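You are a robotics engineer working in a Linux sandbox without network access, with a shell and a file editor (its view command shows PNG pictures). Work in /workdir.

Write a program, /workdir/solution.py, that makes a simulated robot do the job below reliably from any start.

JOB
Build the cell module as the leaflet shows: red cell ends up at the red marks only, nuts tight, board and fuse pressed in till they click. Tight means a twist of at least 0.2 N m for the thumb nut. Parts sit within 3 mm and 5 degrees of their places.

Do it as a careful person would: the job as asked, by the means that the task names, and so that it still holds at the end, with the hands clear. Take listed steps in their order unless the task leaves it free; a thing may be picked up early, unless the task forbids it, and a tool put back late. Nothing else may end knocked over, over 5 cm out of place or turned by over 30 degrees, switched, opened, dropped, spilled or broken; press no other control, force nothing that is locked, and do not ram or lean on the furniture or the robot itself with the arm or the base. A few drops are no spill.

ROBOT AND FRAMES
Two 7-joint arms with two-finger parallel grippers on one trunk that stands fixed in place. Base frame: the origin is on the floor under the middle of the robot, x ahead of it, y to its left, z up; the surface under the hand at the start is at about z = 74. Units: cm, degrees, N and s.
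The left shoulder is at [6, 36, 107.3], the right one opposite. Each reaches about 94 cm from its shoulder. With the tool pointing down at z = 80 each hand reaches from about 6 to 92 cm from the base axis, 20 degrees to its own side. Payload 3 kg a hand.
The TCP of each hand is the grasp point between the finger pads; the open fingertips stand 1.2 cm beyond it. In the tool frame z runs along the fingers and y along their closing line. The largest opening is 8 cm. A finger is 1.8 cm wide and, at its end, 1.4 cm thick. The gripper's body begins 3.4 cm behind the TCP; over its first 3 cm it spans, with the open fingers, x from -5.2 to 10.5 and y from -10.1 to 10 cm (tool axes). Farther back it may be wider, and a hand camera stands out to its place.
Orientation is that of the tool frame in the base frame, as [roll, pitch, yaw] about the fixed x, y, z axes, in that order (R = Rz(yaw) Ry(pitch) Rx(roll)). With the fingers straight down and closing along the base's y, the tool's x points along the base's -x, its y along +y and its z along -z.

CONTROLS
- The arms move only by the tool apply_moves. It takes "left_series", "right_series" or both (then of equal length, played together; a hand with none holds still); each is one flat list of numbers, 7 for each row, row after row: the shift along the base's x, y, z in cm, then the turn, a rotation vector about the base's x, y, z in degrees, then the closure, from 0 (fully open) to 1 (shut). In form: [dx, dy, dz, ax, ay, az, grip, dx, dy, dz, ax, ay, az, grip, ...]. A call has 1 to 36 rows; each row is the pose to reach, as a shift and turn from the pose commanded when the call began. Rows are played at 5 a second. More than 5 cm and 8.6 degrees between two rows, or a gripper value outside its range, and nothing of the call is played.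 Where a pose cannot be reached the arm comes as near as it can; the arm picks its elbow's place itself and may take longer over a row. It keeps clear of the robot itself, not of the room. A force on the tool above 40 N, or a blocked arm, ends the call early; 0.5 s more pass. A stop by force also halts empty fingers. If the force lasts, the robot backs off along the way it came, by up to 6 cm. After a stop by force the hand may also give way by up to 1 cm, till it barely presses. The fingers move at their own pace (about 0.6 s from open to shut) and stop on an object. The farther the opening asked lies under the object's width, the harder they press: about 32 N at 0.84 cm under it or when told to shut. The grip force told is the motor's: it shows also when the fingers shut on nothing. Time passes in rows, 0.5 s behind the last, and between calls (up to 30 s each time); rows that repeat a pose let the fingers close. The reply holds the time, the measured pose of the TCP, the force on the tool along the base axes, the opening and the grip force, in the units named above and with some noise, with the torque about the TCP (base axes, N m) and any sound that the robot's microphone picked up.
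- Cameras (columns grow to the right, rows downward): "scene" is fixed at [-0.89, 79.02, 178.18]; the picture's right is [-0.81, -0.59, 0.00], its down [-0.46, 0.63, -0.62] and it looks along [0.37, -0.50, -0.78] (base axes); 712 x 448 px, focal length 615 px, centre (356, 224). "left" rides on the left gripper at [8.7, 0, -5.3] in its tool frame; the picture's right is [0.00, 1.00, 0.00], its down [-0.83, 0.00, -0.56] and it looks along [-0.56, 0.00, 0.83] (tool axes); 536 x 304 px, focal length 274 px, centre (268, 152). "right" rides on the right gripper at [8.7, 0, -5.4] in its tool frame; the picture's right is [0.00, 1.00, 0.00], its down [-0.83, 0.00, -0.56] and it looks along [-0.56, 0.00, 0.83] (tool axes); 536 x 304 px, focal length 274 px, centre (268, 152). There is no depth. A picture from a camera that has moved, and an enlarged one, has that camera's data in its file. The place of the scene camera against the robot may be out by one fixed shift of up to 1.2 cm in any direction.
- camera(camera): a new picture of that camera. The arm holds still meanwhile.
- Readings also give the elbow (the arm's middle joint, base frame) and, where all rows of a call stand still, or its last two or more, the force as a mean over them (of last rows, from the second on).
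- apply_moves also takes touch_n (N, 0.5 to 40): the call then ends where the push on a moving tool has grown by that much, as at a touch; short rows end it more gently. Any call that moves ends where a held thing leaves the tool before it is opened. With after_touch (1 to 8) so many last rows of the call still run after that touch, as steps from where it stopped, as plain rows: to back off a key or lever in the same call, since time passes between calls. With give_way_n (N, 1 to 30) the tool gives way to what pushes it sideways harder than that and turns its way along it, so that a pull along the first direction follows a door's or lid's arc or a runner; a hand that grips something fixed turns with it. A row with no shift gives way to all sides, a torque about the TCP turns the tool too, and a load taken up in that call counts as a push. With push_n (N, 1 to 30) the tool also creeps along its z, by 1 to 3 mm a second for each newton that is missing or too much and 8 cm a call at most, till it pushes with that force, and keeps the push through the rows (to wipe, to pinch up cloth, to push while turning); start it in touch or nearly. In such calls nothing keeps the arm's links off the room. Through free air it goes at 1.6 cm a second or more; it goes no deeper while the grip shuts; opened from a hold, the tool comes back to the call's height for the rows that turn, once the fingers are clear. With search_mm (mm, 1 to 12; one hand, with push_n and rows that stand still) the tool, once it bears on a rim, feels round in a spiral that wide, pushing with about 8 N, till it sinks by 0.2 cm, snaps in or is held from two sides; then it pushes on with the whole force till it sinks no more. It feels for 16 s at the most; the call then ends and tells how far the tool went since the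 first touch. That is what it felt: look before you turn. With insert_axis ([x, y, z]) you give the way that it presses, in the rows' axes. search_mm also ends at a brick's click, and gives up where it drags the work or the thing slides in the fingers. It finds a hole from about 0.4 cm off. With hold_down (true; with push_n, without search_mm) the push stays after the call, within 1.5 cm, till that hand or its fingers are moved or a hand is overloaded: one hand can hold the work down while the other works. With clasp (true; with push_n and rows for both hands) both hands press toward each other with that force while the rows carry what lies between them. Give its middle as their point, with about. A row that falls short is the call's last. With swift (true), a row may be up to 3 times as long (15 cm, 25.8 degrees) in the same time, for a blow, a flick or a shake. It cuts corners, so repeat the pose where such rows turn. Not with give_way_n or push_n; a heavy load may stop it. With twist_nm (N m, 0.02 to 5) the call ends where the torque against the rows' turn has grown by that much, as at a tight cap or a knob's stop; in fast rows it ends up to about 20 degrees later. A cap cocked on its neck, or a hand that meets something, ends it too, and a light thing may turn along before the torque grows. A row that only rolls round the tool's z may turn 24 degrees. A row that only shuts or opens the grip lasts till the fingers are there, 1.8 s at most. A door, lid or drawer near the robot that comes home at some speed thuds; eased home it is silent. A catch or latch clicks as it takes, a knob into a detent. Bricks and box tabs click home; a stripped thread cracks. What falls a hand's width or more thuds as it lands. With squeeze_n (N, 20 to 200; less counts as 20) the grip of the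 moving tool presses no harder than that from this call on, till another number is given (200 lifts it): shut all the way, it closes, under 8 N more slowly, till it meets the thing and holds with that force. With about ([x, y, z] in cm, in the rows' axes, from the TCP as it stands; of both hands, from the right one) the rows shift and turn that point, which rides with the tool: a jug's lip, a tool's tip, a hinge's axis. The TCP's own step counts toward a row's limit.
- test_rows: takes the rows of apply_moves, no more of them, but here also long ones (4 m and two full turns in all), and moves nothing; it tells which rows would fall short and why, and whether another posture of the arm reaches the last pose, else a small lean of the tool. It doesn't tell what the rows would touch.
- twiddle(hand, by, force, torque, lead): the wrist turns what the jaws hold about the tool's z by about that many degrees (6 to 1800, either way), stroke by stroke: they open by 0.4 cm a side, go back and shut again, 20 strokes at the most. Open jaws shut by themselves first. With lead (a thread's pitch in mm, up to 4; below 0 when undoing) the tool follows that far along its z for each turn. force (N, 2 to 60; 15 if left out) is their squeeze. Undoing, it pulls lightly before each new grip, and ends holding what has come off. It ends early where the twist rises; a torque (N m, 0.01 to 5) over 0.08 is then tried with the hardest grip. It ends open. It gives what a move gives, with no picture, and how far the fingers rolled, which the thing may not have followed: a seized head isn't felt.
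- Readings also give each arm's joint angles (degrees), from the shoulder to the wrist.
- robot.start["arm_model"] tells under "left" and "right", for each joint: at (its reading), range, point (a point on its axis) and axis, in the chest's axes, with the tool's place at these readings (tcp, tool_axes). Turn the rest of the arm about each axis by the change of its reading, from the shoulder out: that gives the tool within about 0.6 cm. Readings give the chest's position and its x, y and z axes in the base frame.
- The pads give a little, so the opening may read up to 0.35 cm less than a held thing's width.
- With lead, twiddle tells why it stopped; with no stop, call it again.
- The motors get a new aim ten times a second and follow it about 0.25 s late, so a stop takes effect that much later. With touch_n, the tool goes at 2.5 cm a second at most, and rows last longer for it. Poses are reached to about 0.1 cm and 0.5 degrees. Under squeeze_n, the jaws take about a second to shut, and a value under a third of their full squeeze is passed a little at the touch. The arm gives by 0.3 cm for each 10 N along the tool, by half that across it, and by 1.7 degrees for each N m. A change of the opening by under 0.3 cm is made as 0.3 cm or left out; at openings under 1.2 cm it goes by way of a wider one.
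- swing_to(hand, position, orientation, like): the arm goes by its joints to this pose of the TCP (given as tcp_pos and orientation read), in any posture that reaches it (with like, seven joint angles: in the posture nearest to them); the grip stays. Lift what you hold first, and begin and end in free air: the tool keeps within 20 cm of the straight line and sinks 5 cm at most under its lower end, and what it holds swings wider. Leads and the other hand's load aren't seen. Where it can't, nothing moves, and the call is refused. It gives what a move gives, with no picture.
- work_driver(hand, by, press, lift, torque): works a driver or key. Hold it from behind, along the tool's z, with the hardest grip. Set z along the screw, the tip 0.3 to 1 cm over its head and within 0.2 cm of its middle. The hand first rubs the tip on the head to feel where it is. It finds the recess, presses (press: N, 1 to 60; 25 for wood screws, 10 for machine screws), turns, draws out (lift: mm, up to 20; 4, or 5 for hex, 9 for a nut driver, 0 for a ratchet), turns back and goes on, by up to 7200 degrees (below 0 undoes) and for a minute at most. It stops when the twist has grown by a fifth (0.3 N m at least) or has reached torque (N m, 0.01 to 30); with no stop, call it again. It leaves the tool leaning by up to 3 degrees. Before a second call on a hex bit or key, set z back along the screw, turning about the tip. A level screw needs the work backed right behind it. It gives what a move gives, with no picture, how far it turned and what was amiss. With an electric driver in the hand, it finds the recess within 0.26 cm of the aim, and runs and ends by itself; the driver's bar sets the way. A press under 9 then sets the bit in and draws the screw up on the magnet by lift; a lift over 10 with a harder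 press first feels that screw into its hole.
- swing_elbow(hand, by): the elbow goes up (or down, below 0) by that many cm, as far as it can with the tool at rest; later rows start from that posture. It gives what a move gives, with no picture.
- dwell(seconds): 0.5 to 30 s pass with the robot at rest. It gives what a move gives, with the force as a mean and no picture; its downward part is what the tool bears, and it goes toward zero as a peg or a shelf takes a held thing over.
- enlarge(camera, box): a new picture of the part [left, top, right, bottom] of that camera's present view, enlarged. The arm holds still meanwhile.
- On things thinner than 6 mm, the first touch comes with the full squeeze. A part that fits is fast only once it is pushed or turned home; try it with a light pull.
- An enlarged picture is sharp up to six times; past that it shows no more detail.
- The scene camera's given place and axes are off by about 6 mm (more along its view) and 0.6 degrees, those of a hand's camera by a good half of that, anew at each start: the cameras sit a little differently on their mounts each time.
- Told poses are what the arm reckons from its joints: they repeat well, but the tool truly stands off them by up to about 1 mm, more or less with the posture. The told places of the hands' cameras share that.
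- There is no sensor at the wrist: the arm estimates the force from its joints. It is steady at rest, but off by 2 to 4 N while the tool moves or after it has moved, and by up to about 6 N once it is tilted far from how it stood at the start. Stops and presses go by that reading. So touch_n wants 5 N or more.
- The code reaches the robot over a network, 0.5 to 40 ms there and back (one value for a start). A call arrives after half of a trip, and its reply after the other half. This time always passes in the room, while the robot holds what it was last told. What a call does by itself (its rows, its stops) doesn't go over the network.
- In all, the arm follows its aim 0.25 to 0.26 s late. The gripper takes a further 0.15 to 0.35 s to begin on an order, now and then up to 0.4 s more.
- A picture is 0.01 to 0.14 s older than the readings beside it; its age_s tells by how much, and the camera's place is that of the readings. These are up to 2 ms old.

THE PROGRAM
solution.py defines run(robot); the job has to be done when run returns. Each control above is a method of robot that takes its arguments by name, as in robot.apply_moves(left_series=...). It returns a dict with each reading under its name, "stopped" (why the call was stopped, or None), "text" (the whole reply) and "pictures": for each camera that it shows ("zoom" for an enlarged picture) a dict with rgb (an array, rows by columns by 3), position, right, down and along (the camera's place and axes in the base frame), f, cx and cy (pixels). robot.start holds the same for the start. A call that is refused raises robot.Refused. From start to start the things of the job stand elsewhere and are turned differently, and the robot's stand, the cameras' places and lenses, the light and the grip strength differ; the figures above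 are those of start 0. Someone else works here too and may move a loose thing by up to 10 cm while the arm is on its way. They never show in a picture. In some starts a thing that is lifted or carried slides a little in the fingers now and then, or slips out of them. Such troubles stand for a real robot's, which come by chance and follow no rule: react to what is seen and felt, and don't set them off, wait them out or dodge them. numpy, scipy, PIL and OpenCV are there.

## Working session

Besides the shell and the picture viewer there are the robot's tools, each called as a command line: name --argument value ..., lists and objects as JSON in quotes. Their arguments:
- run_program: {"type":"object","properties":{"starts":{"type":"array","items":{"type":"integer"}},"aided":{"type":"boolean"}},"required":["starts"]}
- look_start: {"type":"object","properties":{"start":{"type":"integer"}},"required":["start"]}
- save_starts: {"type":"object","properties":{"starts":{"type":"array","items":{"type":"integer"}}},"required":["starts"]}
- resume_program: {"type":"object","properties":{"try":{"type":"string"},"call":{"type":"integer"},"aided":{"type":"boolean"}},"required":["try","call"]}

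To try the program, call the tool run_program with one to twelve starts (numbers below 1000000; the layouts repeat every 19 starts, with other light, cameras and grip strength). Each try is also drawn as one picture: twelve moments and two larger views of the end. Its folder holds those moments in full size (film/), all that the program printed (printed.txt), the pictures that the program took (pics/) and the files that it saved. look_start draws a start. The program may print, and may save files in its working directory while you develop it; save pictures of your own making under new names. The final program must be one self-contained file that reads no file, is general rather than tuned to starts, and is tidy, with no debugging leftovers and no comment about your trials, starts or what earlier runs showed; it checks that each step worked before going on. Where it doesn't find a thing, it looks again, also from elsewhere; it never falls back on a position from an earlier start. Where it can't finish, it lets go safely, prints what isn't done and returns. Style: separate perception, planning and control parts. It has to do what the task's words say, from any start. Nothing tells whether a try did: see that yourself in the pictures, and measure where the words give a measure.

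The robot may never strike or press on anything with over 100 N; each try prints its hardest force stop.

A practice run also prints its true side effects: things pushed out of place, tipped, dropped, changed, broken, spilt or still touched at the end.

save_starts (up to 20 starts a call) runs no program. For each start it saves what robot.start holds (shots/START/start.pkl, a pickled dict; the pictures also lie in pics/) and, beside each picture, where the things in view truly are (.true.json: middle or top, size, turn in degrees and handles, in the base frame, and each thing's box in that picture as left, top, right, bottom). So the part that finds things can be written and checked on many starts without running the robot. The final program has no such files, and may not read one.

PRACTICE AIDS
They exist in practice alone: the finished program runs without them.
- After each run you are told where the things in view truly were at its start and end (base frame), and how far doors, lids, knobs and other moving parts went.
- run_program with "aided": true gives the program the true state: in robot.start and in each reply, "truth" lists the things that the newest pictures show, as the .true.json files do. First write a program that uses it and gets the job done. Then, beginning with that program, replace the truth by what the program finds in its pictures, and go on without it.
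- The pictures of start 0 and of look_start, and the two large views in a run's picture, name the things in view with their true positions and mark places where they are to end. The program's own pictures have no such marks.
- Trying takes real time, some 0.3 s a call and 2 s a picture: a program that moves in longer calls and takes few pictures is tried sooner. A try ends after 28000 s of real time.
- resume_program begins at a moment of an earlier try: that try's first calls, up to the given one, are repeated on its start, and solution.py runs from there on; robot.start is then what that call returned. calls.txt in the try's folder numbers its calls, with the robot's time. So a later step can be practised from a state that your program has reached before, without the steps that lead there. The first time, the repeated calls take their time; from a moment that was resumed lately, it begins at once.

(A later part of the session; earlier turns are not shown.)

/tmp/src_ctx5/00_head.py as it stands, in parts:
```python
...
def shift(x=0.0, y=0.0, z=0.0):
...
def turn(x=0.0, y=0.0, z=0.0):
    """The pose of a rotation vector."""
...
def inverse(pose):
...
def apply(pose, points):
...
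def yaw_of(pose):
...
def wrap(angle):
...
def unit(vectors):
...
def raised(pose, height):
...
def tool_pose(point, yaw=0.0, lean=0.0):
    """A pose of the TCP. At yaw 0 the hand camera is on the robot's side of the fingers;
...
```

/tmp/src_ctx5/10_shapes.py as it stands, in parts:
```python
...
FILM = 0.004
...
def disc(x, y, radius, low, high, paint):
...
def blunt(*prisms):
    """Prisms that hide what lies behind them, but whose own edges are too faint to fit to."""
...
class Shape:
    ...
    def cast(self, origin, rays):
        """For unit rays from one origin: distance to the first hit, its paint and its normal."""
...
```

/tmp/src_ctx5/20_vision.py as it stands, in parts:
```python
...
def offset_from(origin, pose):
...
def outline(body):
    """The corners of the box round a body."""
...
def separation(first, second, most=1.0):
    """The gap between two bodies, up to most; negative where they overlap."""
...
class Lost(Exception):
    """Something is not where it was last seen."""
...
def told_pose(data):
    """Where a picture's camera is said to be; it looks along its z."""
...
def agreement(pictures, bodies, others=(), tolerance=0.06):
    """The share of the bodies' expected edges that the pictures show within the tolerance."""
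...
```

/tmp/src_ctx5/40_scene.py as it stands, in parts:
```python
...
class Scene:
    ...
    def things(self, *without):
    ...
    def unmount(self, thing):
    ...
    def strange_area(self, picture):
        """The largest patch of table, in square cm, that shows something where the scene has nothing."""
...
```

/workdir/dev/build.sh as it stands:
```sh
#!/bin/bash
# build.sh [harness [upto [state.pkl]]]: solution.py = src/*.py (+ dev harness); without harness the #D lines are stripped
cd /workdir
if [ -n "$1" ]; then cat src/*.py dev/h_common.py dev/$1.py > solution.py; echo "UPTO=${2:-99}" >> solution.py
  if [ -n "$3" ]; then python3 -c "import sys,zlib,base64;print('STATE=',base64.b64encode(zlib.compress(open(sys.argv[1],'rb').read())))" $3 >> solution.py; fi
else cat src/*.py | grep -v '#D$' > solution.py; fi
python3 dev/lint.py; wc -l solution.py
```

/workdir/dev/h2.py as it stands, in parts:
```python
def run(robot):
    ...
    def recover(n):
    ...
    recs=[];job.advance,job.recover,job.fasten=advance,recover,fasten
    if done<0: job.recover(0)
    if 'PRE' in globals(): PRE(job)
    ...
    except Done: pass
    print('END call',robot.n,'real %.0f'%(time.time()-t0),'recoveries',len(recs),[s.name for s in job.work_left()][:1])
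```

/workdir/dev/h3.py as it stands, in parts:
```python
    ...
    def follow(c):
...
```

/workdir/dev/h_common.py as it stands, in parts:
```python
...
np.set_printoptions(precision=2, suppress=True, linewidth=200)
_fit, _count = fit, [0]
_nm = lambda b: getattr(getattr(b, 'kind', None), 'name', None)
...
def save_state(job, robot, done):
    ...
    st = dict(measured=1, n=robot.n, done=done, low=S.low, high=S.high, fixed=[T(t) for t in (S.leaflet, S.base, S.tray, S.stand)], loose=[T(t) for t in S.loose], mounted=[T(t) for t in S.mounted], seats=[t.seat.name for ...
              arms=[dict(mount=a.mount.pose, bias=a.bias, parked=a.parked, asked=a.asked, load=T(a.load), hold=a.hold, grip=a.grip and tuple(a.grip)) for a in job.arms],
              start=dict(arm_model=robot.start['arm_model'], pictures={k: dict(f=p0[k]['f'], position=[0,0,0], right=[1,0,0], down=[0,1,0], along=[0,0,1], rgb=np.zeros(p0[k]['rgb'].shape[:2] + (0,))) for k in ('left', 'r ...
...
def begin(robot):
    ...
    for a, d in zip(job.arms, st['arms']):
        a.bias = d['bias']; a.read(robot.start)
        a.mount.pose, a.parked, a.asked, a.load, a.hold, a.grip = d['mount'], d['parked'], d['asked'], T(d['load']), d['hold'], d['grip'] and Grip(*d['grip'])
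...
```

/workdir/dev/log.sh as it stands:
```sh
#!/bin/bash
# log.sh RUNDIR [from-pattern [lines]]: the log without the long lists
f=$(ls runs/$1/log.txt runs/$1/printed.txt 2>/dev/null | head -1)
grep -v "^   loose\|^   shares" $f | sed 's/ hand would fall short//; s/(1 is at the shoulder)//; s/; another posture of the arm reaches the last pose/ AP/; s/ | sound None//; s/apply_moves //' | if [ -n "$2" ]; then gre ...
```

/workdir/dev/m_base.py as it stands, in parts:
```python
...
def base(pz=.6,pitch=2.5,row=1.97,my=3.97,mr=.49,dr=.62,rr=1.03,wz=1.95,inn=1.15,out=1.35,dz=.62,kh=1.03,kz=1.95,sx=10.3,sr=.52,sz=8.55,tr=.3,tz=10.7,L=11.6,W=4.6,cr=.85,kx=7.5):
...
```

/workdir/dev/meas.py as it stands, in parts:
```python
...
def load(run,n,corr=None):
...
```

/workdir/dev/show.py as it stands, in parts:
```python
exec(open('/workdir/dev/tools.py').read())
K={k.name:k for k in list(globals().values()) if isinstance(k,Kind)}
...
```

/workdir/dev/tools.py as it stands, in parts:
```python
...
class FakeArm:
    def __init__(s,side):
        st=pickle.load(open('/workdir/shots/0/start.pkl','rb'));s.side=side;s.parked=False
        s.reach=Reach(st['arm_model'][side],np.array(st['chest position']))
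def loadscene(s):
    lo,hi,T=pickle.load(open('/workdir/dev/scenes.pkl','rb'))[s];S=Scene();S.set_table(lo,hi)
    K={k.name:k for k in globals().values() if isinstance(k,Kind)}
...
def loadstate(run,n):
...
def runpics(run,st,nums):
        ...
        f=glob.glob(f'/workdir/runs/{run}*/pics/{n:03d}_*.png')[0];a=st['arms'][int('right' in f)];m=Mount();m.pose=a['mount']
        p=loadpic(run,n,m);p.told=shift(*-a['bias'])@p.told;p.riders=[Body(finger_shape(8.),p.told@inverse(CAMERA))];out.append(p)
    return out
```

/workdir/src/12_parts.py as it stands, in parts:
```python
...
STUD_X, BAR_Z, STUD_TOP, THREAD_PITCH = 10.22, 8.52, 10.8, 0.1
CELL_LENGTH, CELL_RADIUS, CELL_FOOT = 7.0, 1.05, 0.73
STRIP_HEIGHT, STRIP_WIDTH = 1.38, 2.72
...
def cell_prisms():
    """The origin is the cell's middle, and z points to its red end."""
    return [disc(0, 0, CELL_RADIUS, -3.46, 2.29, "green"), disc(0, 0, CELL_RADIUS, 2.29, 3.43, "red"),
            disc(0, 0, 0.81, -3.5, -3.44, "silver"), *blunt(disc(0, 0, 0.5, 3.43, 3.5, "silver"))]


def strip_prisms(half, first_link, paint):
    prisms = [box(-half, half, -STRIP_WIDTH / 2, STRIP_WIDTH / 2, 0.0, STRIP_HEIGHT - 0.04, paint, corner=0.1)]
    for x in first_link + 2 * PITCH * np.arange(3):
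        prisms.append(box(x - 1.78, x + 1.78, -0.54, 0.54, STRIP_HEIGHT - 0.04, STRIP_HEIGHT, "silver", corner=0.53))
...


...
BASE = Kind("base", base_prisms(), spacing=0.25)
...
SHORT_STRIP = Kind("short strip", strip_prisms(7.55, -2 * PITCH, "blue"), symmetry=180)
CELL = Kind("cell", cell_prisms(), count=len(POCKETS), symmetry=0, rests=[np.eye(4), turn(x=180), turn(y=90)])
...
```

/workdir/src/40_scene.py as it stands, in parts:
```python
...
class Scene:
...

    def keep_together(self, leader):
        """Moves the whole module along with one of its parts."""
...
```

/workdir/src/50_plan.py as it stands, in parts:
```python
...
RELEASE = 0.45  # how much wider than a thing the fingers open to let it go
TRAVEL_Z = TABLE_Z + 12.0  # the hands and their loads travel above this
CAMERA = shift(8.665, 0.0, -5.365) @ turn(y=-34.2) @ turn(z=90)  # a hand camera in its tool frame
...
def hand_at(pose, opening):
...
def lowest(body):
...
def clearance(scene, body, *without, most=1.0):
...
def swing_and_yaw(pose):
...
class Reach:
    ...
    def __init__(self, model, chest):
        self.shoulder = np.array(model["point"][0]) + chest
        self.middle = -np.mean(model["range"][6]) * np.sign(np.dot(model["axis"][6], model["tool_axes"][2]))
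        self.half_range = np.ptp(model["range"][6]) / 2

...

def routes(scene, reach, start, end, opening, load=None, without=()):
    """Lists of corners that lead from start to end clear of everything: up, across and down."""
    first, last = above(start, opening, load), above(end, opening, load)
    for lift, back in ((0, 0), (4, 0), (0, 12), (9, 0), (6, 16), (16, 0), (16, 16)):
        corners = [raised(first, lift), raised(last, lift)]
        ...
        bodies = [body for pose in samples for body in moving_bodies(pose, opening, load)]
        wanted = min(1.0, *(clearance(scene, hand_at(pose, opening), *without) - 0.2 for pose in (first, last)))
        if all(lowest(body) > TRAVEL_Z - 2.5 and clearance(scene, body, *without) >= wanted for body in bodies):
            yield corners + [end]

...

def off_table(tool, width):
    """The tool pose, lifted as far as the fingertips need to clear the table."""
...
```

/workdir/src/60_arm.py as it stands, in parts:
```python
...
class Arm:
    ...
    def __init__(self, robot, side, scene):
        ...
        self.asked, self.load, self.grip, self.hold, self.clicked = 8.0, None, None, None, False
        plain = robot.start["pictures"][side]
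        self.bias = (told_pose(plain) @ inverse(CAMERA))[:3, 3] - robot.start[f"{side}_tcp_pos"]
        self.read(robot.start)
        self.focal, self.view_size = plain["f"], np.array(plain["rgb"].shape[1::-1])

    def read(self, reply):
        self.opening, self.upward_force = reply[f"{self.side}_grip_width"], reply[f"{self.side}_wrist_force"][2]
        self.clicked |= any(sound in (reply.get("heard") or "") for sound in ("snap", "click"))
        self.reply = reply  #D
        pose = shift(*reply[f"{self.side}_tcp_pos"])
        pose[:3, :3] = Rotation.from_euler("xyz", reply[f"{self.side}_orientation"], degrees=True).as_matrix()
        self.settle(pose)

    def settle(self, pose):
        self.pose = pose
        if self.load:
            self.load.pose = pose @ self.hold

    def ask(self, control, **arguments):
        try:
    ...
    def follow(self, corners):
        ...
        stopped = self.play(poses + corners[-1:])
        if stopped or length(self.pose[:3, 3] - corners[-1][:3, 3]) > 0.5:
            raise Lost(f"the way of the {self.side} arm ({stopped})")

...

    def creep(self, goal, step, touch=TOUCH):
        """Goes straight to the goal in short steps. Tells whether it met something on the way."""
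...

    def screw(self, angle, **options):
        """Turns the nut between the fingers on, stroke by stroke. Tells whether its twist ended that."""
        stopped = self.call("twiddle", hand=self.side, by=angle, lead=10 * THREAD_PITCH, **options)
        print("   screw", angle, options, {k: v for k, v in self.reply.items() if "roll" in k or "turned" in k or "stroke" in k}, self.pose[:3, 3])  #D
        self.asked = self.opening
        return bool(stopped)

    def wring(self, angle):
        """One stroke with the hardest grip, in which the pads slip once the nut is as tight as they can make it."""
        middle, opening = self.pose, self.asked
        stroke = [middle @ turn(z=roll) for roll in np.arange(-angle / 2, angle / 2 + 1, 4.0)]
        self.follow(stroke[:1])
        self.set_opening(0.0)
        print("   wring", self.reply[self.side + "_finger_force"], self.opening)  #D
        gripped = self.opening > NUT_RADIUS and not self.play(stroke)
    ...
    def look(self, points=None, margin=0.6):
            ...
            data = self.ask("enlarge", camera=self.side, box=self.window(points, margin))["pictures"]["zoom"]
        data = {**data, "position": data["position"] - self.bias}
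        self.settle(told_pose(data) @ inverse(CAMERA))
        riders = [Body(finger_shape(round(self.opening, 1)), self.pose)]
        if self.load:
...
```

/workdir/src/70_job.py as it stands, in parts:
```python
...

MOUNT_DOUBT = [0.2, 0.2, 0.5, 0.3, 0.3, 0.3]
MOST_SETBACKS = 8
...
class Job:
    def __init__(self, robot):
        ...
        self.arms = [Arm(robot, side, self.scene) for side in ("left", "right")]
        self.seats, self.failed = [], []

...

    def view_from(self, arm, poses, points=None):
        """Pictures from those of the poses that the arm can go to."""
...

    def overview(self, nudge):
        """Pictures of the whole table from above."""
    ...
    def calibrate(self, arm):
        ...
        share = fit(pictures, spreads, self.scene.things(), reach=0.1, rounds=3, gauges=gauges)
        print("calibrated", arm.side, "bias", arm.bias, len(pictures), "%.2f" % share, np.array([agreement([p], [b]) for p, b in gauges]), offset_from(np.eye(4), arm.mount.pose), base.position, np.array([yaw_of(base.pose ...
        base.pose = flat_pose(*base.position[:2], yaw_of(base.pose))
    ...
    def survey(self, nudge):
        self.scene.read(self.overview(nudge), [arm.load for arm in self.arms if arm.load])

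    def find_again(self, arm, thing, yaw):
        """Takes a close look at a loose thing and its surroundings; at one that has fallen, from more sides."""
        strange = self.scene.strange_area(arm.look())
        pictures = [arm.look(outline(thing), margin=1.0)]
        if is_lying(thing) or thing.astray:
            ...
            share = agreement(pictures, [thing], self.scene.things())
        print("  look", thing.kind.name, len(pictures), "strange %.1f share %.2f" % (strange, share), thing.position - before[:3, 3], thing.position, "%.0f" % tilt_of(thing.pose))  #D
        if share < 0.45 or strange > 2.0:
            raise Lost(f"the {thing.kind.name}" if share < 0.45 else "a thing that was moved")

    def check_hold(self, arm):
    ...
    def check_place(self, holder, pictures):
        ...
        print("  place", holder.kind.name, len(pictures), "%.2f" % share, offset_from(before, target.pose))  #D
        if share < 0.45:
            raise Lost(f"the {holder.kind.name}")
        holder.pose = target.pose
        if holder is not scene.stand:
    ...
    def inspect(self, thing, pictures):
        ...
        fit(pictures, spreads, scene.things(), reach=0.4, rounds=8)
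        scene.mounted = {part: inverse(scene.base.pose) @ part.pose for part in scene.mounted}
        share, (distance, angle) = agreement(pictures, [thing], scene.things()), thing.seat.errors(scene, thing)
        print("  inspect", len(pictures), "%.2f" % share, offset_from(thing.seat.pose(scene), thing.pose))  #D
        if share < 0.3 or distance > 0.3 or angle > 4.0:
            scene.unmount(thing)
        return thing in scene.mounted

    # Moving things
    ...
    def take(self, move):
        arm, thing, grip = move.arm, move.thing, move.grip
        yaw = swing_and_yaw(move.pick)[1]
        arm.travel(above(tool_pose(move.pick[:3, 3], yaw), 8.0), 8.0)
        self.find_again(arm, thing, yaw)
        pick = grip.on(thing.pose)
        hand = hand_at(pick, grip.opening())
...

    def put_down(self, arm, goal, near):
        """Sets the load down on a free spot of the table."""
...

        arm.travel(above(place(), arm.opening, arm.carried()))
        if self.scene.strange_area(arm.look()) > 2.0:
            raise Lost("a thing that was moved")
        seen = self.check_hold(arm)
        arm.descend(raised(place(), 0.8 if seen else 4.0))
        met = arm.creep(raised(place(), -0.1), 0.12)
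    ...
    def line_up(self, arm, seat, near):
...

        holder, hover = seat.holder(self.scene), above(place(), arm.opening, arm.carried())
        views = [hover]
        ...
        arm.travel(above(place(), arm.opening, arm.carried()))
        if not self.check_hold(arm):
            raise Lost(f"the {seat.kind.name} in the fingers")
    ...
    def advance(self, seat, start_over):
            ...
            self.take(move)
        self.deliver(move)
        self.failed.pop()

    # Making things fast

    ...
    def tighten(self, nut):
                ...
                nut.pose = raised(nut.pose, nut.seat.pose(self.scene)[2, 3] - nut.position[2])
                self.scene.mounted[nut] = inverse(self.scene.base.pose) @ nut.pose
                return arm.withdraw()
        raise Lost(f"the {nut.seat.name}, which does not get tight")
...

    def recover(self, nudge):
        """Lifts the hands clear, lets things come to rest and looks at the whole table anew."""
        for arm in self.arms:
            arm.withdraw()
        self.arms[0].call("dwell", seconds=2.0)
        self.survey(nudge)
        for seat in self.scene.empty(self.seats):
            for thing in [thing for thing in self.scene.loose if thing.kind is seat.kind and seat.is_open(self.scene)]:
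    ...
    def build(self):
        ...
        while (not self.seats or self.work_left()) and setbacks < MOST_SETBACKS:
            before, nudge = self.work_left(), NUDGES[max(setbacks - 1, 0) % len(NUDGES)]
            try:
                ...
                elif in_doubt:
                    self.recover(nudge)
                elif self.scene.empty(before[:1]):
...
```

View /workdir/v/a.png

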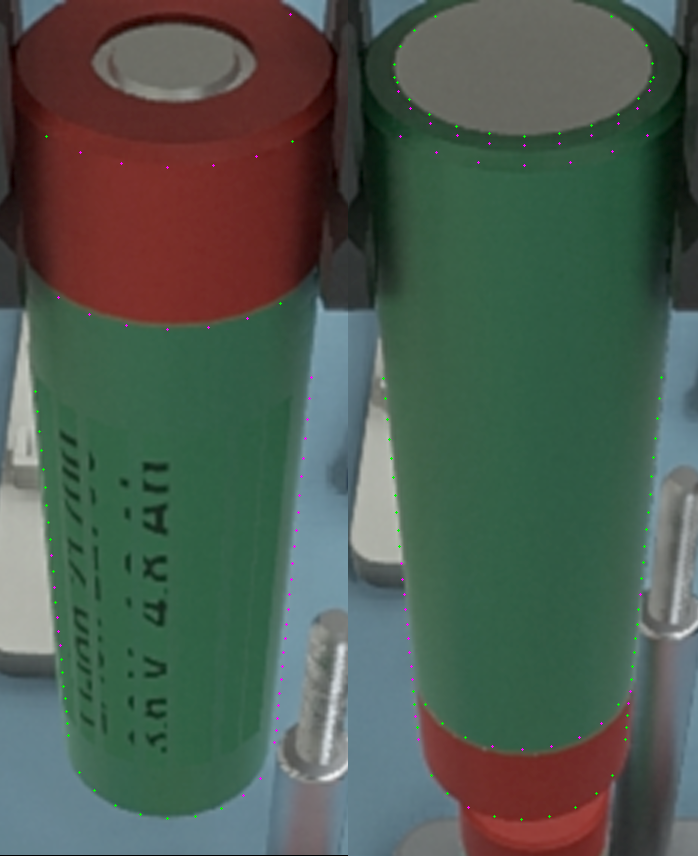

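```bash
cd /workdir; cat > dev/ed.py <<'EOF'
def sub(f,a,b,n=1):
    f='/workdir/'+(f if '/' in f else 'src/'+[x for x in __import__('os').listdir('/workdir/src') if x.startswith(f)][0])
    s=open(f).read(); assert s.count(a)==n or (n==0 and a in s),(f,a,s.count(a)); open(f,'w').write(s.replace(a,b))
def cut(f,a,b,new):
    """replaces from the start of a up to the start of b"""
    f='/workdir/'+(f if '/' in f else 'src/'+[x for x in __import__('os').listdir('/workdir/src') if x.startswith(f)][0])
    s=open(f).read(); assert s.count(a)==1,(f,a,s.count(a)); i=s.index(a); j=s.index(b,i+1) if b else len(s); open(f,'w').write(s[:i]+new+s[j:])
EOF
python3 - <<'EOF'
import sys;sys.path.insert(0,'/workdir/dev');from ed import *
sub('12','CELL_LENGTH, CELL_RADIUS, CELL_FOOT = 7.0, 1.05, 0.73','CELL_LENGTH, CELL_RADIUS, CELL_FOOT = 7.0, 1.04, 0.73')
cut('12','    return [disc(0, 0, CELL_RADIUS, -3.46','\n\ndef strip_prisms','''    return [disc(0, 0, CELL_RADIUS, -3.49, 2.34, "green"), disc(0, 0, CELL_RADIUS, 2.34, 3.5, "red"),
            disc(0, 0, 0.79, -3.49 - FILM, -3.49, "silver"), *blunt(disc(0, 0, 0.5, 3.5, 3.5 + FILM, "silver"))]
''')
sub('50','''        wanted = min(1.0, *(clearance(scene, hand_at(pose, opening), *without) - 0.2 for pose in (first, last)))
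        if all(lowest(body) > TRAVEL_Z - 2.5 and clearance(scene, body, *without) >= wanted for body in bodies):
''','''        if all(lowest(body) > TRAVEL_Z - 2.5 and clearance(scene, body) >= wanted for body in bodies):
''')
sub('50','''def routes(scene, reach, start, end, opening, load=None, without=()):''','''def routes(scene, reach, start, end, opening, load=None):''')
sub('50','''    for lift, back in ((0, 0), (4, 0),''','''    first_gap, last_gap = (min(clearance(scene, body) for body in moving_bodies(pose, opening, load)) for pose in (first, last))
    if last_gap < 0:
        return
    wanted = min(first_gap, last_gap) - 0.2
    for lift, back in ((0, 0), (4, 0),''')
sub('50','''        self.middle = -np.mean(model["range"][6]) * np.sign(np.dot(model["axis"][6], model["tool_axes"][2]))
''','''        self.sense = np.sign(np.dot(model["axis"][6], model["tool_axes"][2]))
        self.middle = -np.mean(model["range"][6]) * self.sense
''')
sub('50','''def off_table(tool, width):''','''def before_plain_ground(scene, pose, load):
    """The pose and some beside it; first those at which the camera sees the fewest like things behind the load."""
    def clutter(option):
        eye = (option @ CAMERA)[:3, 3]
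        rays = unit(apply(option @ load.hold, 1.25 * load.shape.wire) - eye)
        return sum(np.isfinite(thing.shape.cast(apply(inverse(thing.pose), eye), rays @ thing.pose[:3, :3])[0]).sum()
                   for thing in scene.things() if thing.shape is load.shape)

    return sorted((shift(*aside * pose[:3, 1] * [1, 1, 0]) @ pose for aside in (0, 3, -3, 5, -5, 8, -8)), key=clutter)


def off_table(tool, width):''')
# arm
cut('60','        plain = robot.start["pictures"][side]','    def ask(','''        self.read(robot.start)
        self.first_joints, plain = self.joints, robot.start["pictures"][side]
        self.focal, self.view_size = plain["f"], np.array(plain["rgb"].shape[1::-1])

    def read(self, reply):
        self.opening, self.joints = reply[f"{self.side}_grip_width"], reply[f"{self.side}_joint angles"]
        self.upward_force = reply[f"{self.side}_wrist_force"][2]
        self.clicked |= any(sound in (reply.get("heard") or "") for sound in ("snap", "click"))
        self.reply, self.pose = reply, shift(*reply[f"{self.side}_tcp_pos"])
        self.pose[:3, :3] = Rotation.from_euler("xyz", reply[f"{self.side}_orientation"], degrees=True).as_matrix()
        if self.load:
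            self.load.pose = self.pose @ self.hold

''')
cut('60','        data = {**data, "position"','        riders = [','''        data = {**data, "position": self.pose[:3, 3] + (told_pose(data) @ inverse(CAMERA))[:3, :3] @ CAMERA[:3, 3]}
''')
sub('60','corners[-1][:3, 3]) > 0.5:','corners[-1][:3, 3]) > 1.0:')
sub('60','''            raise Lost(f"the way of the {self.side} arm ({stopped})")''','''            print("   short", self.pose[:3, 3], corners[-1][:3, 3], self.joints, self.reply["text"][:200])  #D
            raise Lost(f"the way of the {self.side} arm, which was held up")''')
cut('60','    def screw(','    def wring(','''    def screw(self, angle, **options):
        """Turns the nut between the fingers on, and the open hand back again. Tells whether the twist ended that."""
        start, wrist, stopped = self.pose, self.joints[6], None
        while angle > 20 and not stopped:
            stopped = self.call("twiddle", hand=self.side, by=min(angle, 720), lead=10 * THREAD_PITCH, **options)
            print("   screw", angle, options, self.reply["fingers rolled"], self.reply["strokes"], self.pose[:3, 3], self.joints[6])  #D
            angle -= max(self.reply["fingers rolled"], 100)
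        self.asked = self.opening
        about = self.reach.sense * (wrist - self.joints[6])
        back = about + wrap(yaw_of(inverse(self.pose) @ start) - about)
        self.play([self.pose @ turn(z=roll) for roll in np.linspace(0, back, int(abs(back) / 8) + 2)])
        return bool(stopped)

''')
sub('60','''    def creep(self''','''    def unwind(self):
        """Takes the empty hand to its resting place, and there brings the arm back to its first posture."""
        self.follow([raised(self.pose, max(0.0, self.rest[2, 3] - self.pose[2, 3]))])
        self.play(self.reach.line(self.pose, shift(*(self.rest - self.pose)[:3, 3]) @ self.pose, eased=True))
        orientation = Rotation.from_matrix(self.rest[:3, :3]).as_euler("xyz", degrees=True)
        self.call("swing_to", hand=self.side, position=self.rest[:3, 3].tolist(), orientation=orientation.tolist(),
                  like=list(self.first_joints))
        self.parked = True

    def creep(self''')
# job
cut('70','    def view_from(','    def overview(','''    def visits(self, arm, poses):
        """Takes the arm to each of the poses in turn, but for those that it cannot go to."""
        for pose in poses:
            clear = clearance(self.scene, hand_at(pose, 8.0), most=1.0) >= 1.0 and arm.reach.strain(pose) < np.inf
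            route = clear and self.use(arm).way_to(pose, arm.opening if arm.load else 8.0)
            if route:
                arm.travel(pose, 8.0, route)
                yield True

    def view_from(self, arm, poses, points=None):
        return [arm.look(points) for _ in self.visits(arm, poses)]

    def check_surroundings(self, arm):
        """Makes sure that nothing stands under the hand that has come there since the table was last searched."""
        strange = 0.0 if self.just_surveyed else self.scene.strange_area(arm.look())
        print("  strange %.1f" % strange, end="")  #D
        if strange > 2.0:
            raise Lost("a thing that was moved")

''')
sub('70','self.seats, self.failed = [], []','self.seats, self.failed, self.just_surveyed = [], [], False')
sub('70','''[arm.load for arm in self.arms if arm.load])
''','''[arm.load for arm in self.arms if arm.load])
        self.just_surveyed = True
''')
sub('70','''    def find_again(self, arm, thing, yaw):
        """Takes a close look at a loose thing and its surroundings; at one that has fallen, from more sides."""
        strange = self.scene.strange_area(arm.look())
''','''    def find_again(self, arm, thing, pick):
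        """Takes a close look at a loose thing and its surroundings; at one that has fallen, from more sides."""
        yaw = swing_and_yaw(pick)[1]
        others = [view_pose(thing.position, away, yaw + spin, 8.0) for away in (22.0, 32.0) for spin in (0, 45, -45, 90, -90)]
        if not any(self.visits(arm, [above(tool_pose(pick[:3, 3], yaw), 8.0), *others])):
            raise Lost(f"a view of the {thing.kind.name}")
        self.check_surroundings(arm)
''')
sub('70','''"strange %.1f share %.2f" % (strange, share)''','''"share %.2f" % share''')
sub('70','''        if share < 0.45 or strange > 2.0:
            raise Lost(f"the {thing.kind.name}" if share < 0.45 else "a thing that was moved")
''','''        if share < 0.45:
            raise Lost(f"the {thing.kind.name}")
''')
sub('70','''        yaw = swing_and_yaw(move.pick)[1]
        arm.travel(above(tool_pose(move.pick[:3, 3], yaw), 8.0), 8.0)
        self.find_again(arm, thing, yaw)
''','''        self.find_again(arm, thing, move.pick)
''')
sub('70','''        arm.travel(above(place(), arm.opening, arm.carried()))
        if self.scene.strange_area(arm.look()) > 2.0:
            raise Lost("a thing that was moved")
        seen = self.check_hold(arm)
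''','''        self.hover(arm, place())
        seen = self.check_hold(arm)
        if seen:
            self.check_surroundings(arm)
''')
sub('70','''    def put_down(self''','''    def hover(self, arm, place):
        """Takes the load over its place, or a little beside that if it stands out better there."""
        pose = above(place, arm.opening, arm.carried())
        if not any(self.visits(arm, before_plain_ground(self.scene, pose, arm.carried()))):
            arm.travel(pose)

    def put_down(self''')
cut('70','        holder, hover = seat.holder','        if not self.check_hold(arm):','''        holder = seat.holder(self.scene)
        if seat.kind is CELL:
            self.hover(arm, place())
            self.check_place(holder, [arm.look(outline(holder))])
        else:
            over = raised(above(place(), arm.opening, arm.carried()), 3.0)
            across = holder.pose[:3, 1] * (12.0 if seat.support is BASE else 6.0)
            self.check_place(holder, self.view_from(arm, [shift(*side * across) @ over for side in (-1, 1)], outline(holder)))
            self.hover(arm, place())
''')
sub('70','''        scene.mounted = {part: inverse(scene.base.pose) @ part.pose for part in scene.mounted}
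        share, (distance, angle) = agreement(pictures, [thing], scene.things()), thing.seat.errors(scene, thing)
        print("  inspect", len(pictures), "%.2f" % share, offset_from(thing.seat.pose(scene), thing.pose))  #D
        if share < 0.3 or distance > 0.3 or angle > 4.0:
            scene.unmount(thing)
''','''        share, (distance, angle) = agreement(pictures, [thing], scene.things()), thing.seat.errors(scene, thing)
        print("  inspect", len(pictures), "%.2f" % share, offset_from(thing.seat.pose(scene), thing.pose))  #D
        if share < 0.3 or distance > 0.3 or angle > 4.0:
            scene.unmount(thing)
        scene.note_places()
''')
sub('40','''    def keep_together(''','''    def note_places(self):
        """Keeps the mounted parts where they were measured on the base; the pockets tell that best for the cells."""
        self.mounted = {thing: thing.seat.relative if thing.kind is CELL else inverse(self.base.pose) @ thing.pose
                        for thing in self.mounted}
        self.keep_together(self.base)

    def keep_together(''')
sub('70','''                self.scene.mounted[nut] = inverse(self.scene.base.pose) @ nut.pose
''','''                self.scene.note_places()
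''')
sub('70','''        self.deliver(move)
        self.failed.pop()
''','''        self.deliver(move)
        self.failed.pop()
        self.just_surveyed = False
''')
sub('70','''    def recover(self, nudge):
        """Lifts the hands clear, lets things come to rest and looks at the whole table anew."""
        for arm in self.arms:
            arm.withdraw()
        self.arms[0].call("dwell", seconds=2.0)
        self.survey(nudge)
''','''    def recover(self, setbacks):
        """Lifts the hands clear, lets things come to rest and looks at the whole table anew."""
        for arm in self.arms:
            arm.withdraw()
        for arm in self.arms:
            if setbacks % 3 == 0 and not arm.load:
                arm.unwind()
        self.arms[0].call("dwell", seconds=2.0)
        self.survey(NUDGES[(setbacks - 1) % len(NUDGES)])
''')
sub('70','before, nudge = self.work_left(), NUDGES[max(setbacks - 1, 0) % len(NUDGES)]','before = self.work_left()')
sub('70','self.recover(nudge)','self.recover(setbacks)')
sub('70','"bias", arm.bias, ','')
sub('70','MOUNT_DOUBT = [0.2, 0.2, 0.5,','MOUNT_DOUBT = [0.3, 0.3, 0.5,')
sub('dev/h_common.py','bias=a.bias, ','')
sub('dev/h_common.py',"a.bias = d['bias']; ","")
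sub('dev/h_common.py','''_fit, _count = fit, [0]''','''import builtins
_log = open('log.txt', 'a', buffering=1) if __name__ != 'solution_check' else None
def print(*a, **k): builtins.print(*a, **k, file=_log)
_fit, _count = fit, [0]''')
sub('dev/h2.py',"    print('END call'","    builtins.print('END call'")
sub('dev/h2.py',"job.recover(0)","job.recover(1)")
sub('dev/tools.py',"p.told=shift(*-a['bias'])@p.told;","")
EOF
dev/build.sh h2
```

```text
UNDEFINED PRE in run 2213
2233 solution.py
```

run_program --starts '[1,2,3,5,9,13]' --aided true

```text
start 1: the program ran to its end; ended at 830 s after 605 calls; force stops 0; side effects: none; picture: runs/033_start1/film.png
truly, at the start (base frame, cm): battery base middle [54.0, 0.0, 79.4], turned 91.0 degrees; battery cell middle [57.5, 29.0, 77.9], turned 90.0 degrees; battery cell middle [47.5, 25.0, 77.9], turned 137.0 degrees; battery cell middle [62.5, 25.0, 77.9], turned -176.0 degrees; battery cell middle [52.5, 29.0, 77.9], turned -129.0 degrees; battery cell middle [59.1, 43.3, 77.5], turned -158.0 degrees; battery cell middle [57.5, 21.0, 77.9], turned -35.0 degrees; battery cell middle [52.5, 21.0, 77.9], turned 12.0 degrees; battery cell middle [53.5, 43.3, 77.5], turned -65.0 degrees; battery cell middle [47.5, 21.0, 77.9], turned 106.0 degrees; battery cell middle [75.6, 25.3, 77.5], turned 111.0 degrees; battery cell middle [52.5, 25.0, 77.9], turned -160.0 degrees; battery cell middle [39.1, 20.3, 77.5], turned 106.0 degrees; battery cell middle [57.5, 33.0, 77.9], turned -66.0 degrees; long contact strip middle [42.2, -10.5, 74.7], turned -109.0 degrees; short contact strip middle [48.1, -30.3, 74.7], turned 67.0 degrees
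truly, at the end (base frame, cm): battery base middle [54.0, 0.0, 79.4], turned 91.0 degrees; battery cell middle [56.0, -2.4, 78.2], turned 61.0 degrees; battery cell middle [51.9, 4.9, 78.2], turned 123.0 degrees; battery cell middle [56.1, -7.5, 78.2], turned 155.0 degrees; battery cell middle [52.1, -0.1, 78.2], turned -158.0 degrees; battery cell middle [52.1, -7.5, 78.2], turned 158.0 degrees; battery cell middle [55.8, 4.9, 78.2], turned -49.0 degrees; battery cell middle [55.9, 2.5, 78.2], turned -2.0 degrees; battery cell middle [55.9, 7.5, 78.2], turned -109.0 degrees; battery cell middle [56.0, 0.0, 78.2], turned 92.0 degrees; battery cell middle [52.0, 2.4, 78.2], turned 149.0 degrees; battery cell middle [56.0, -5.0, 78.2], turned 171.0 degrees; battery cell middle [52.0, -2.5, 78.2], turned 92.0 degrees; battery cell middle [52.1, -5.1, 78.2], turned -109.0 degrees; long contact strip middle [42.2, -10.5, 74.7], turned -109.0 degrees; short contact strip middle [48.1, -30.3, 74.7], turned 67.0 degrees
END call 605 real 608 recoveries 8 ['blue strip']

start 2: the program ran to its end; ended at 881 s after 625 calls; force stops 0; side effects: none; picture: runs/033_start2/film.png
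truly, at the start (base frame, cm): battery base middle [51.4, -8.0, 79.4], turned -101.0 degrees; battery cell middle [41.4, 29.4, 77.5], turned -93.0 degrees; battery cell middle [42.5, 15.0, 77.9], turned 137.0 degrees; battery cell middle [64.1, 13.7, 75.0], turned -93.0 degrees; battery cell middle [47.5, 19.0, 77.9], turned -129.0 degrees; battery cell middle [36.0, 18.7, 77.5], turned -23.0 degrees; battery cell middle [52.5, 11.0, 77.9], turned -35.0 degrees; battery cell middle [47.5, 11.0, 77.9], turned 12.0 degrees; battery cell middle [69.0, 15.5, 77.5], turned 140.0 degrees; battery cell middle [42.5, 11.0, 77.9], turned 106.0 degrees; battery cell middle [63.9, 19.1, 77.5], turned -60.0 degrees; battery cell middle [47.5, 15.0, 77.9], turned -160.0 degrees; battery cell middle [42.5, 19.0, 77.9], turned -113.0 degrees; battery cell middle [52.5, 23.0, 77.9], turned -66.0 degrees; long contact strip middle [38.8, -32.7, 74.7], turned 76.0 degrees; short contact strip middle [45.7, -37.0, 74.7], turned 91.0 degrees
truly, at the end (base frame, cm): battery base middle [51.4, -8.0, 79.4], turned -101.0 degrees; battery cell middle [52.8, -10.8, 78.2], turned -135.0 degrees; battery cell middle [49.5, -7.7, 78.2], turned 126.0 degrees; battery cell middle [54.7, -1.1, 78.2], turned 135.0 degrees; battery cell middle [52.4, -13.4, 78.2], turned -155.0 degrees; battery cell middle [50.9, -0.4, 78.2], turned -20.0 degrees; battery cell middle [50.3, -2.9, 78.2], turned -45.0 degrees; battery cell middle [49.0, -10.1, 78.2], turned 1.0 degrees; battery cell middle [53.8, -6.0, 78.2], turned 92.0 degrees; battery cell middle [48.5, -12.6, 78.2], turned 95.0 degrees; battery cell middle [49.9, -5.3, 78.2], turned -86.0 degrees; battery cell middle [54.3, -3.6, 78.2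], turned -172.0 degrees; battery cell middle [48.0, -15.0, 78.2], turned -139.0 degrees; battery cell middle [53.3, -8.5, 78.2], turned -92.0 degrees; long contact strip middle [38.8, -32.7, 74.7], turned 76.0 degrees; short contact strip middle [45.7, -37.0, 74.7], turned 91.0 degrees
END call 625 real 647 recoveries 7 ['blue strip']

start 3: the program ran to its end; ended at 965 s after 706 calls; force stops 0; side effects: none; picture: runs/033_start3/film.png
truly, at the start (base frame, cm): battery base middle [50.6, -13.8, 79.4], turned 83.0 degrees; battery cell middle [47.5, 14.0, 77.9], turned 90.0 degrees; battery cell middle [37.5, 10.0, 77.9], turned 137.0 degrees; battery cell middle [59.9, 12.2, 75.0], turned 92.0 degrees; battery cell middle [42.5, 14.0, 77.9], turned -129.0 degrees; battery cell middle [31.2, 19.1, 77.5], turned -4.0 degrees; battery cell middle [47.5, 6.0, 77.9], turned -35.0 degrees; battery cell middle [42.5, 6.0, 77.9], turned 12.0 degrees; battery cell middle [42.5, 27.0, 77.5], turned -7.0 degrees; battery cell middle [37.5, 6.0, 77.9], turned 106.0 degrees; battery cell middle [51.1, 1.1, 77.5], turned -9.0 degrees; battery cell middle [42.5, 10.0, 77.9], turned -160.0 degrees; battery cell middle [37.5, 14.0, 77.9], turned -113.0 degrees; battery cell middle [47.5, 18.0, 77.9], turned -66.0 degrees; long contact strip middle [34.6, -24.9, 74.7], turned -122.0 degrees; short contact strip middle [33.6, -44.4, 74.7], turned -105.0 degrees
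truly, at the end (base frame, cm): battery base middle [50.6, -13.8, 79.4], turned 83.0 degrees; battery cell middle [52.3, -16.6, 78.2], turned 68.0 degrees; battery cell middle [49.3, -8.7, 78.2], turned 131.0 degrees; battery cell middle [49.0, -11.2, 78.2], turned -92.0 degrees; battery cell middle [48.1, -18.5, 78.2], turned -150.0 degrees; battery cell middle [48.4, -16.1, 78.2], turned -25.0 degrees; battery cell middle [52.5, -14.1, 78.2], turned -41.0 degrees; battery cell middle [51.6, -21.4, 78.2], turned 5.0 degrees; battery cell middle [47.9, -21.0, 78.2], turned -44.0 degrees; battery cell middle [52.0, -19.1, 78.2], turned 99.0 degrees; battery cell middle [53.4, -6.6, 78.2], turned -61.0 degrees; battery cell middle [53.1, -9.2, 78.2], turned -166.0 degrees; battery cell middle [52.9, -11.6, 78.2], turned -119.0 degrees; battery cell middle [48.7, -13.6, 78.2], turned -87.0 degrees; long contact strip middle [34.6, -24.9, 74.7], turned -122.0 degrees; short contact strip middle [33.6, -44.4, 74.7], turned -105.0 degrees
END call 706 real 719 recoveries 9 ['blue strip']

start 5: the program ran to its end; ended at 861 s after 613 calls; force stops 0; side effects: none; picture: runs/033_start5/film.png
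truly, at the start (base frame, cm): battery base middle [64.6, 0.7, 79.4], turned -94.0 degrees; battery cell middle [61.7, 28.4, 77.9], turned 94.0 degrees; battery cell middle [52.1, 23.7, 77.9], turned 141.0 degrees; battery cell middle [67.0, 24.8, 77.9], turned -172.0 degrees; battery cell middle [56.8, 28.0, 77.9], turned -125.0 degrees; battery cell middle [51.8, 38.4, 77.5], turned 172.0 degrees; battery cell middle [62.4, 20.4, 77.9], turned -31.0 degrees; battery cell middle [57.4, 20.1, 77.9], turned 16.0 degrees; battery cell middle [60.0, 41.5, 77.5], turned -128.0 degrees; battery cell middle [52.4, 19.7, 77.9], turned 110.0 degrees; battery cell middle [67.3, 20.8, 77.9], turned 157.0 degrees; battery cell middle [57.1, 24.0, 77.9], turned -156.0 degrees; battery cell middle [47.4, 38.9, 77.5], turned -84.0 degrees; battery cell middle [61.4, 32.4, 77.9], turned -62.0 degrees; long contact strip middle [46.0, -27.3, 74.7], turned 89.0 degrees; short contact strip middle [52.5, -31.5, 74.7], turned -99.0 degrees
truly, at the end (base frame, cm): battery base middle [64.6, 0.6, 79.4], turned -94.0 degrees; battery cell middle [63.1, 8.2, 78.2], turned 75.0 degrees; battery cell middle [66.1, -4.5, 78.2], turned 120.0 degrees; battery cell middle [62.8, 3.2, 78.2], turned 169.0 degrees; battery cell middle [63.0, 5.7, 78.2], turned -144.0 degrees; battery cell middle [66.4, -2.0, 78.2], turned 138.0 degrees; battery cell middle [62.3, -4.2, 78.2], turned -50.0 degrees; battery cell middle [62.1, -6.6, 78.2], turned -3.0 degrees; battery cell middle [67.1, 7.9, 78.2], turned -110.0 degrees; battery cell middle [66.6, 0.5, 78.2], turned 107.0 degrees; battery cell middle [62.4, -1.7, 78.2], turned 139.0 degrees; battery cell middle [62.6, 0.7, 78.2], turned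 -175.0 degrees; battery cell middle [66.7, 2.9, 78.2], turned -119.0 degrees; battery cell middle [66.8, 5.4, 78.2], turned -82.0 degrees; long contact strip middle [46.0, -27.3, 74.7], turned 89.0 degrees; short contact strip middle [52.5, -31.5, 74.7], turned -99.0 degrees
END call 613 real 623 recoveries 8 ['blue strip']

start 9: the program ran to its end; ended at 831 s after 614 calls; force stops 0; side effects: none; picture: runs/033_start9/film.png
truly, at the start (base frame, cm): battery base middle [60.4, -12.4, 79.4], turned -82.0 degrees; battery cell middle [53.6, 27.3, 77.5], turned 33.0 degrees; battery cell middle [49.0, 10.9, 77.9], turned 142.0 degrees; battery cell middle [63.9, 12.3, 77.9], turned -171.0 degrees; battery cell middle [53.6, 15.3, 77.9], turned -124.0 degrees; battery cell middle [46.1, 31.9, 77.5], turned 157.0 degrees; battery cell middle [59.3, 7.8, 77.9], turned -30.0 degrees; battery cell middle [54.3, 7.3, 77.9], turned 17.0 degrees; battery cell middle [59.6, 31.1, 77.5], turned 133.0 degrees; battery cell middle [49.4, 6.9, 77.9], turned 111.0 degrees; battery cell middle [64.3, 8.3, 77.9], turned 158.0 degrees; battery cell middle [54.0, 11.3, 77.9], turned -155.0 degrees; battery cell middle [48.6, 14.8, 77.9], turned -108.0 degrees; battery cell middle [58.2, 19.8, 77.9], turned -61.0 degrees; long contact strip middle [42.2, -22.9, 74.7], turned 98.0 degrees; short contact strip middle [46.5, -41.0, 74.7], turned 131.0 degrees
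truly, at the end (base frame, cm): battery base middle [60.4, -12.4, 79.4], turned -82.0 degrees; battery cell middle [58.1, -10.1, 78.2], turned -4.0 degrees; battery cell middle [58.5, -12.7, 78.2], turned 132.0 degrees; battery cell middle [58.8, -15.2, 78.2], turned 167.0 degrees; battery cell middle [57.8, -7.8, 78.2], turned -145.0 degrees; battery cell middle [61.4, -4.7, 78.2], turned 120.0 degrees; battery cell middle [63.0, -17.0, 78.2], turned -52.0 degrees; battery cell middle [59.5, -20.0, 78.2], turned -4.0 degrees; battery cell middle [62.0, -9.7, 78.2], turned 95.0 degrees; battery cell middle [59.1, -17.5, 78.2], turned 89.0 degrees; battery cell middle [62.7, -14.6, 78.2], turned 122.0 degrees; battery cell middle [61.7, -7.3, 78.2], turned -162.0 degrees; battery cell middle [57.5, -5.3, 78.2], turned -115.0 degrees; battery cell middle [62.3, -12.1, 78.2], turned -82.0 degrees; long contact strip middle [42.2, -22.9, 74.7], turned 98.0 degrees; short contact strip middle [46.5, -41.0, 74.7], turned 131.0 degrees
END call 614 real 644 recoveries 8 ['blue strip']

start 13: the program ran to its end; ended at 873 s after 639 calls; force stops 0; side effects: none; picture: runs/033_start13/film.png
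truly, at the start (base frame, cm): battery base middle [53.3, -3.6, 79.4], turned 2.0 degrees; battery cell middle [49.2, 42.8, 77.5], turned -23.0 degrees; battery cell middle [46.1, 21.9, 77.9], turned 137.0 degrees; battery cell middle [61.1, 21.9, 77.9], turned -176.0 degrees; battery cell middle [51.1, 25.9, 77.9], turned -129.0 degrees; battery cell middle [40.7, 39.8, 77.5], turned 31.0 degrees; battery cell middle [56.1, 17.9, 77.9], turned -35.0 degrees; battery cell middle [51.1, 17.9, 77.9], turned 12.0 degrees; battery cell middle [60.9, 42.0, 77.5], turned -121.0 degrees; battery cell middle [46.1, 17.9, 77.9], turned 106.0 degrees; battery cell middle [67.2, 28.7, 77.5], turned -24.0 degrees; battery cell middle [51.1, 21.9, 77.9], turned -160.0 degrees; battery cell middle [46.1, 25.9, 77.9], turned -113.0 degrees; battery cell middle [56.1, 29.9, 77.9], turned -66.0 degrees; long contact strip middle [40.9, -29.5, 74.7], turned 79.0 degrees; short contact strip middle [48.2, -24.2, 74.7], turned -89.0 degrees
truly, at the end (base frame, cm): battery base middle [53.3, -3.6, 79.4], turned 2.0 degrees; battery cell middle [50.7, -1.8, 78.2], turned -65.0 degrees; battery cell middle [48.3, -1.9, 78.2], turned 179.0 degrees; battery cell middle [60.8, -5.2, 78.2], turned 171.0 degrees; battery cell middle [48.5, -5.8, 78.2], turned -171.0 degrees; battery cell middle [45.9, -2.0, 78.2], turned -27.0 degrees; battery cell middle [58.4, -5.4, 78.2], turned -50.0 degrees; battery cell middle [46.0, -5.8, 78.2], turned -31.0 degrees; battery cell middle [55.7, -1.6, 78.2], turned -148.0 degrees; battery cell middle [53.3, -1.7, 78.2], turned 108.0 degrees; battery cell middle [55.8, -5.5, 78.2], turned -36.0 degrees; battery cell middle [53.4, -5.6, 78.2],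 turned 158.0 degrees; battery cell middle [50.9, -5.7, 78.2], turned -156.0 degrees; battery cell middle [58.3, -1.4, 78.2], turned -94.0 degrees; long contact strip middle [40.9, -29.5, 74.7], turned 79.0 degrees; short contact strip middle [48.2, -24.2, 74.7], turned -89.0 degrees
END call 639 real 647 recoveries 8 ['blue strip']
```

```bash
cd /workdir; dev/log.sh 033_start9 "== 13 " 14; for s in 1 2 3 5 9 13; do echo "# $s"; dev/log.sh 033_start$s | grep -B1 "^Looking\|push" | grep -v "^--\|^== " | awk '!s[$0]++' | head -8; done; cat > dev/holds.sh <<'EOF'
for d in runs/$1_start*; do grep -h "gripped\|  hold\|  seat" $d/log.txt | head -39 | awk '/gripped/{p=($0 ~ /-3.4/)?"dn":"UP"} /hold/{gsub(/[][]/," ");printf "%s%.1f ",p,$(NF-1)} /seat/{if($3>0.3)printf "STUCK "} END{print ""}'; done
EOF
bash dev/holds.sh 033
```

```text
== 13  blue strip call 425 real 318
Looking again for a way to take the short strip.
== recover 1 call 425
== 13  blue strip call 450 real 358
Looking again for a way to take the short strip.
== recover 2 call 450
== 13  blue strip call 475 real 401
Looking again for a way to take the short strip.
== recover 3 call 475
== 13  blue strip call 504 real 438
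Looking again for a way to take the short strip.
== recover 4 call 504
== 13  blue strip call 529 real 488
Looking again for a way to take the short strip.
== recover 5 call 529
# 1
Looking again for a way to take the short strip.
# 2
Looking again for a way to take the short strip.
# 3
left_finger_force: 
Looking again for the way of the left arm, which was held up.
left_finger_force: 33
Looking again for a way to take the short strip.
# 5
   call 307 STOP stopped in row 10 (left hand): the held thing left the tool; the commanded pose is now the measured one
Looking again for the cell, which slipped out of the fingers.
Looking again for a way to take the short strip.
# 9
   call 312 test: left: row 3, 4 (row 3: joint 1 at its end ; short by 6.8 cm and 3.0 degrees AP)
Looking again for a way for the left arm.
Looking again for a way to take the short strip.
# 13
   call 282 STOP stopped in row 5 (left hand): the held thing left the tool; the commanded pose is now the measured one
Looking again for the cell, which slipped out of the fingers.
Looking again for a way to take the short strip.
UP-0.6 dn0.2 UP-0.2 dn0.0 UP-0.4 dn0.1 UP-0.3 UP-0.2 dn-0.1 UP-0.3 dn0.3 UP-0.7 UP-0.4 
UP-0.7 dn0.2 UP-0.5 dn0.3 UP-0.2 dn0.3 UP-0.6 dn0.2 UP-0.2 dn0.3 UP-0.3 UP-1.2 dn0.5 
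UP-0.6 dn0.2 UP-0.4 dn0.0 UP-0.1 dn0.1 UP-0.2 dn0.1 UP-0.5 dn0.4 UP-0.4 UP1.3 UP-0.5 dn0.4 
UP-0.5 dn-0.0 UP-0.4 dn0.1 UP-0.5 dn0.5 UP-0.3 UP-0.4 dn0.2 UP-0.3 dn0.3 UP0.1 UP-0.1 UP-0.4 
UP-0.4 dn0.1 UP-0.6 dn0.3 UP-0.3 dn0.1 UP-0.5 dn0.2 STUCK UP-0.5 dn0.0 UP-0.4 dn0.1 UP-0.3 
UP-0.7 dn0.4 UP-0.5 dn0.2 UP-2.0 dn0.5 UP-0.2 dn0.3 UP-0.6 dn0.5 UP-0.3 dn0.2 UP-0.2 
```

```bash
cd /workdir; python3 - <<'EOF'
import sys;sys.path.insert(0,'/workdir/dev');from ed import *
sub('dev/tools.py',"s.side=side;s.parked=False","s.side=side;s.parked=False;s.load=None")
EOF
cat > /tmp/a.py <<'EOF'
exec(open('/workdir/dev/tools.py').read())
S,st,seats=loadstate('033_start9',425);arms=[FakeArm('left'),FakeArm('right')]
P=Planner(S,arms,[]);seat=seats[13];t=[t for t in S.loose if t.kind is SHORT_STRIP][0]
picks=P.picks(t,upright_grips(t));print(len(picks))
for p in picks[:3]:
    for pose in tools_for(t.kind,seat.pose(S),p.hold):
        h=hand_at(pose,p.grip.width+RELEASE);print(p.arm.side,p.arm.reach.strain(pose),clearance(S,h,t),[(o.kind.name,round(separation(h,o),2)) for o in S.things(t) if separation(h,o)<0.3])
print([len(m) for m in itertools.islice(P.choices(seat),2)])
EOF
python3 /tmp/a.py; dev/log.sh 033_start3 | grep -B5 -A1 "   short" | cut -c1-200; dev/log.sh 033_start9 | grep -B4 -A3 "call 312"
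```

```text
6
right 0.0013172146716166427 0.010128882832210806 [('cell', np.float64(0.02)), ('cell', np.float64(0.01))]
right 1.0391750592943492 0.009838221116968526 [('cell', np.float64(0.02)), ('cell', np.float64(0.01))]
right 1.0385103528179052 0.010128882832210806 [('cell', np.float64(0.02)), ('cell', np.float64(0.01))]
right 0.0013127539232444922 0.009838221116968526 [('cell', np.float64(0.02)), ('cell', np.float64(0.01))]
right 0.0010205290415831163 0.009838221116968082 [('cell', np.float64(0.01)), ('cell', np.float64(0.17))]
right 0.9906936952783384 0.01983822111696787 [('cell', np.float64(0.17)), ('cell', np.float64(0.02))]
[]
   call 369 test: left: row 8, 9 (row 8: joint 1 at its end ; short by 1.3 cm and 1.0 degrees AP)
  strange 0.0  [64]  look cell 1 share 0.89 [-0.04  0.2  -0.02] [53.96 26.54 77.47] 0
  gripped left 2.03 [0.  0.  3.4] (None, 2.08, -60, 0.0, 0.0, 0.0, 0.0, 0.0) [0.   0.04 0.03]
  [65]  place base 1 0.88 [ 0.01  0.06 -0.   -0.    0.    0.01]
  [66]  hold 0.99 [-0.04 -0.02  0.  ] [ 0.11 -0.38  0.01]
   short [ 45.28 -10.42  92.91] [ 48.92 -10.98  92.93] [163.7, -77.9, -89.3, 107.7, -78.9, 87.7, -5.2] time_s: 510.4
left_tcp_pos: [45.28, -10.42, 92.91]
--
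Looking again for the way of the left arm, which was held up.
== recover 1 call 385
== 11  cell 5 of the short row call 410 real 335
  [67]  place base 1 0.90 [-0.06 -0.03 -0.    0.    0.    0.03]
  [68]  hold 0.99 [ 0.    0.01 -0.01] [-0.04 -0.05  0.01]
   short [ 45.21 -10.41  92.9 ] [ 48.94 -10.98  92.88] [163.7, -78.0, -89.2, 107.7, -78.9, 87.8, -5.0] time_s: 555.9
left_tcp_pos: [45.21, -10.41, 92.9]
   call 308 test: left: row 3, 4 (row 3: joint 1 at its end ; short by 6.2 cm and 4.0 degrees AP)
   call 309 test: left: row 3, 4 (row 3: joint 1 at its end ; short by 5.9 cm and 3.0 degrees AP)
   call 310 test: left: row 3, 4 (row 3: joint 1 at its end ; short by 6.9 cm and 5.0 degrees AP)
   call 311 test: left: row 3, 4 (row 3: joint 1 at its end ; short by 7.1 cm and 5.0 degrees AP)
   call 312 test: left: row 3, 4 (row 3: joint 1 at its end ; short by 6.8 cm and 3.0 degrees AP)
Looking again for a way for the left arm.
== recover 1 call 312
== 9  cell 4 of the short row call 337 real 261
  [51]  place base 1 0.98 [-0.04  0.05 -0.   -0.    0.    0.19]
  [52]  hold 0.91 [0.01 0.04 0.03] [-0.33  0.46  0.  ]
```

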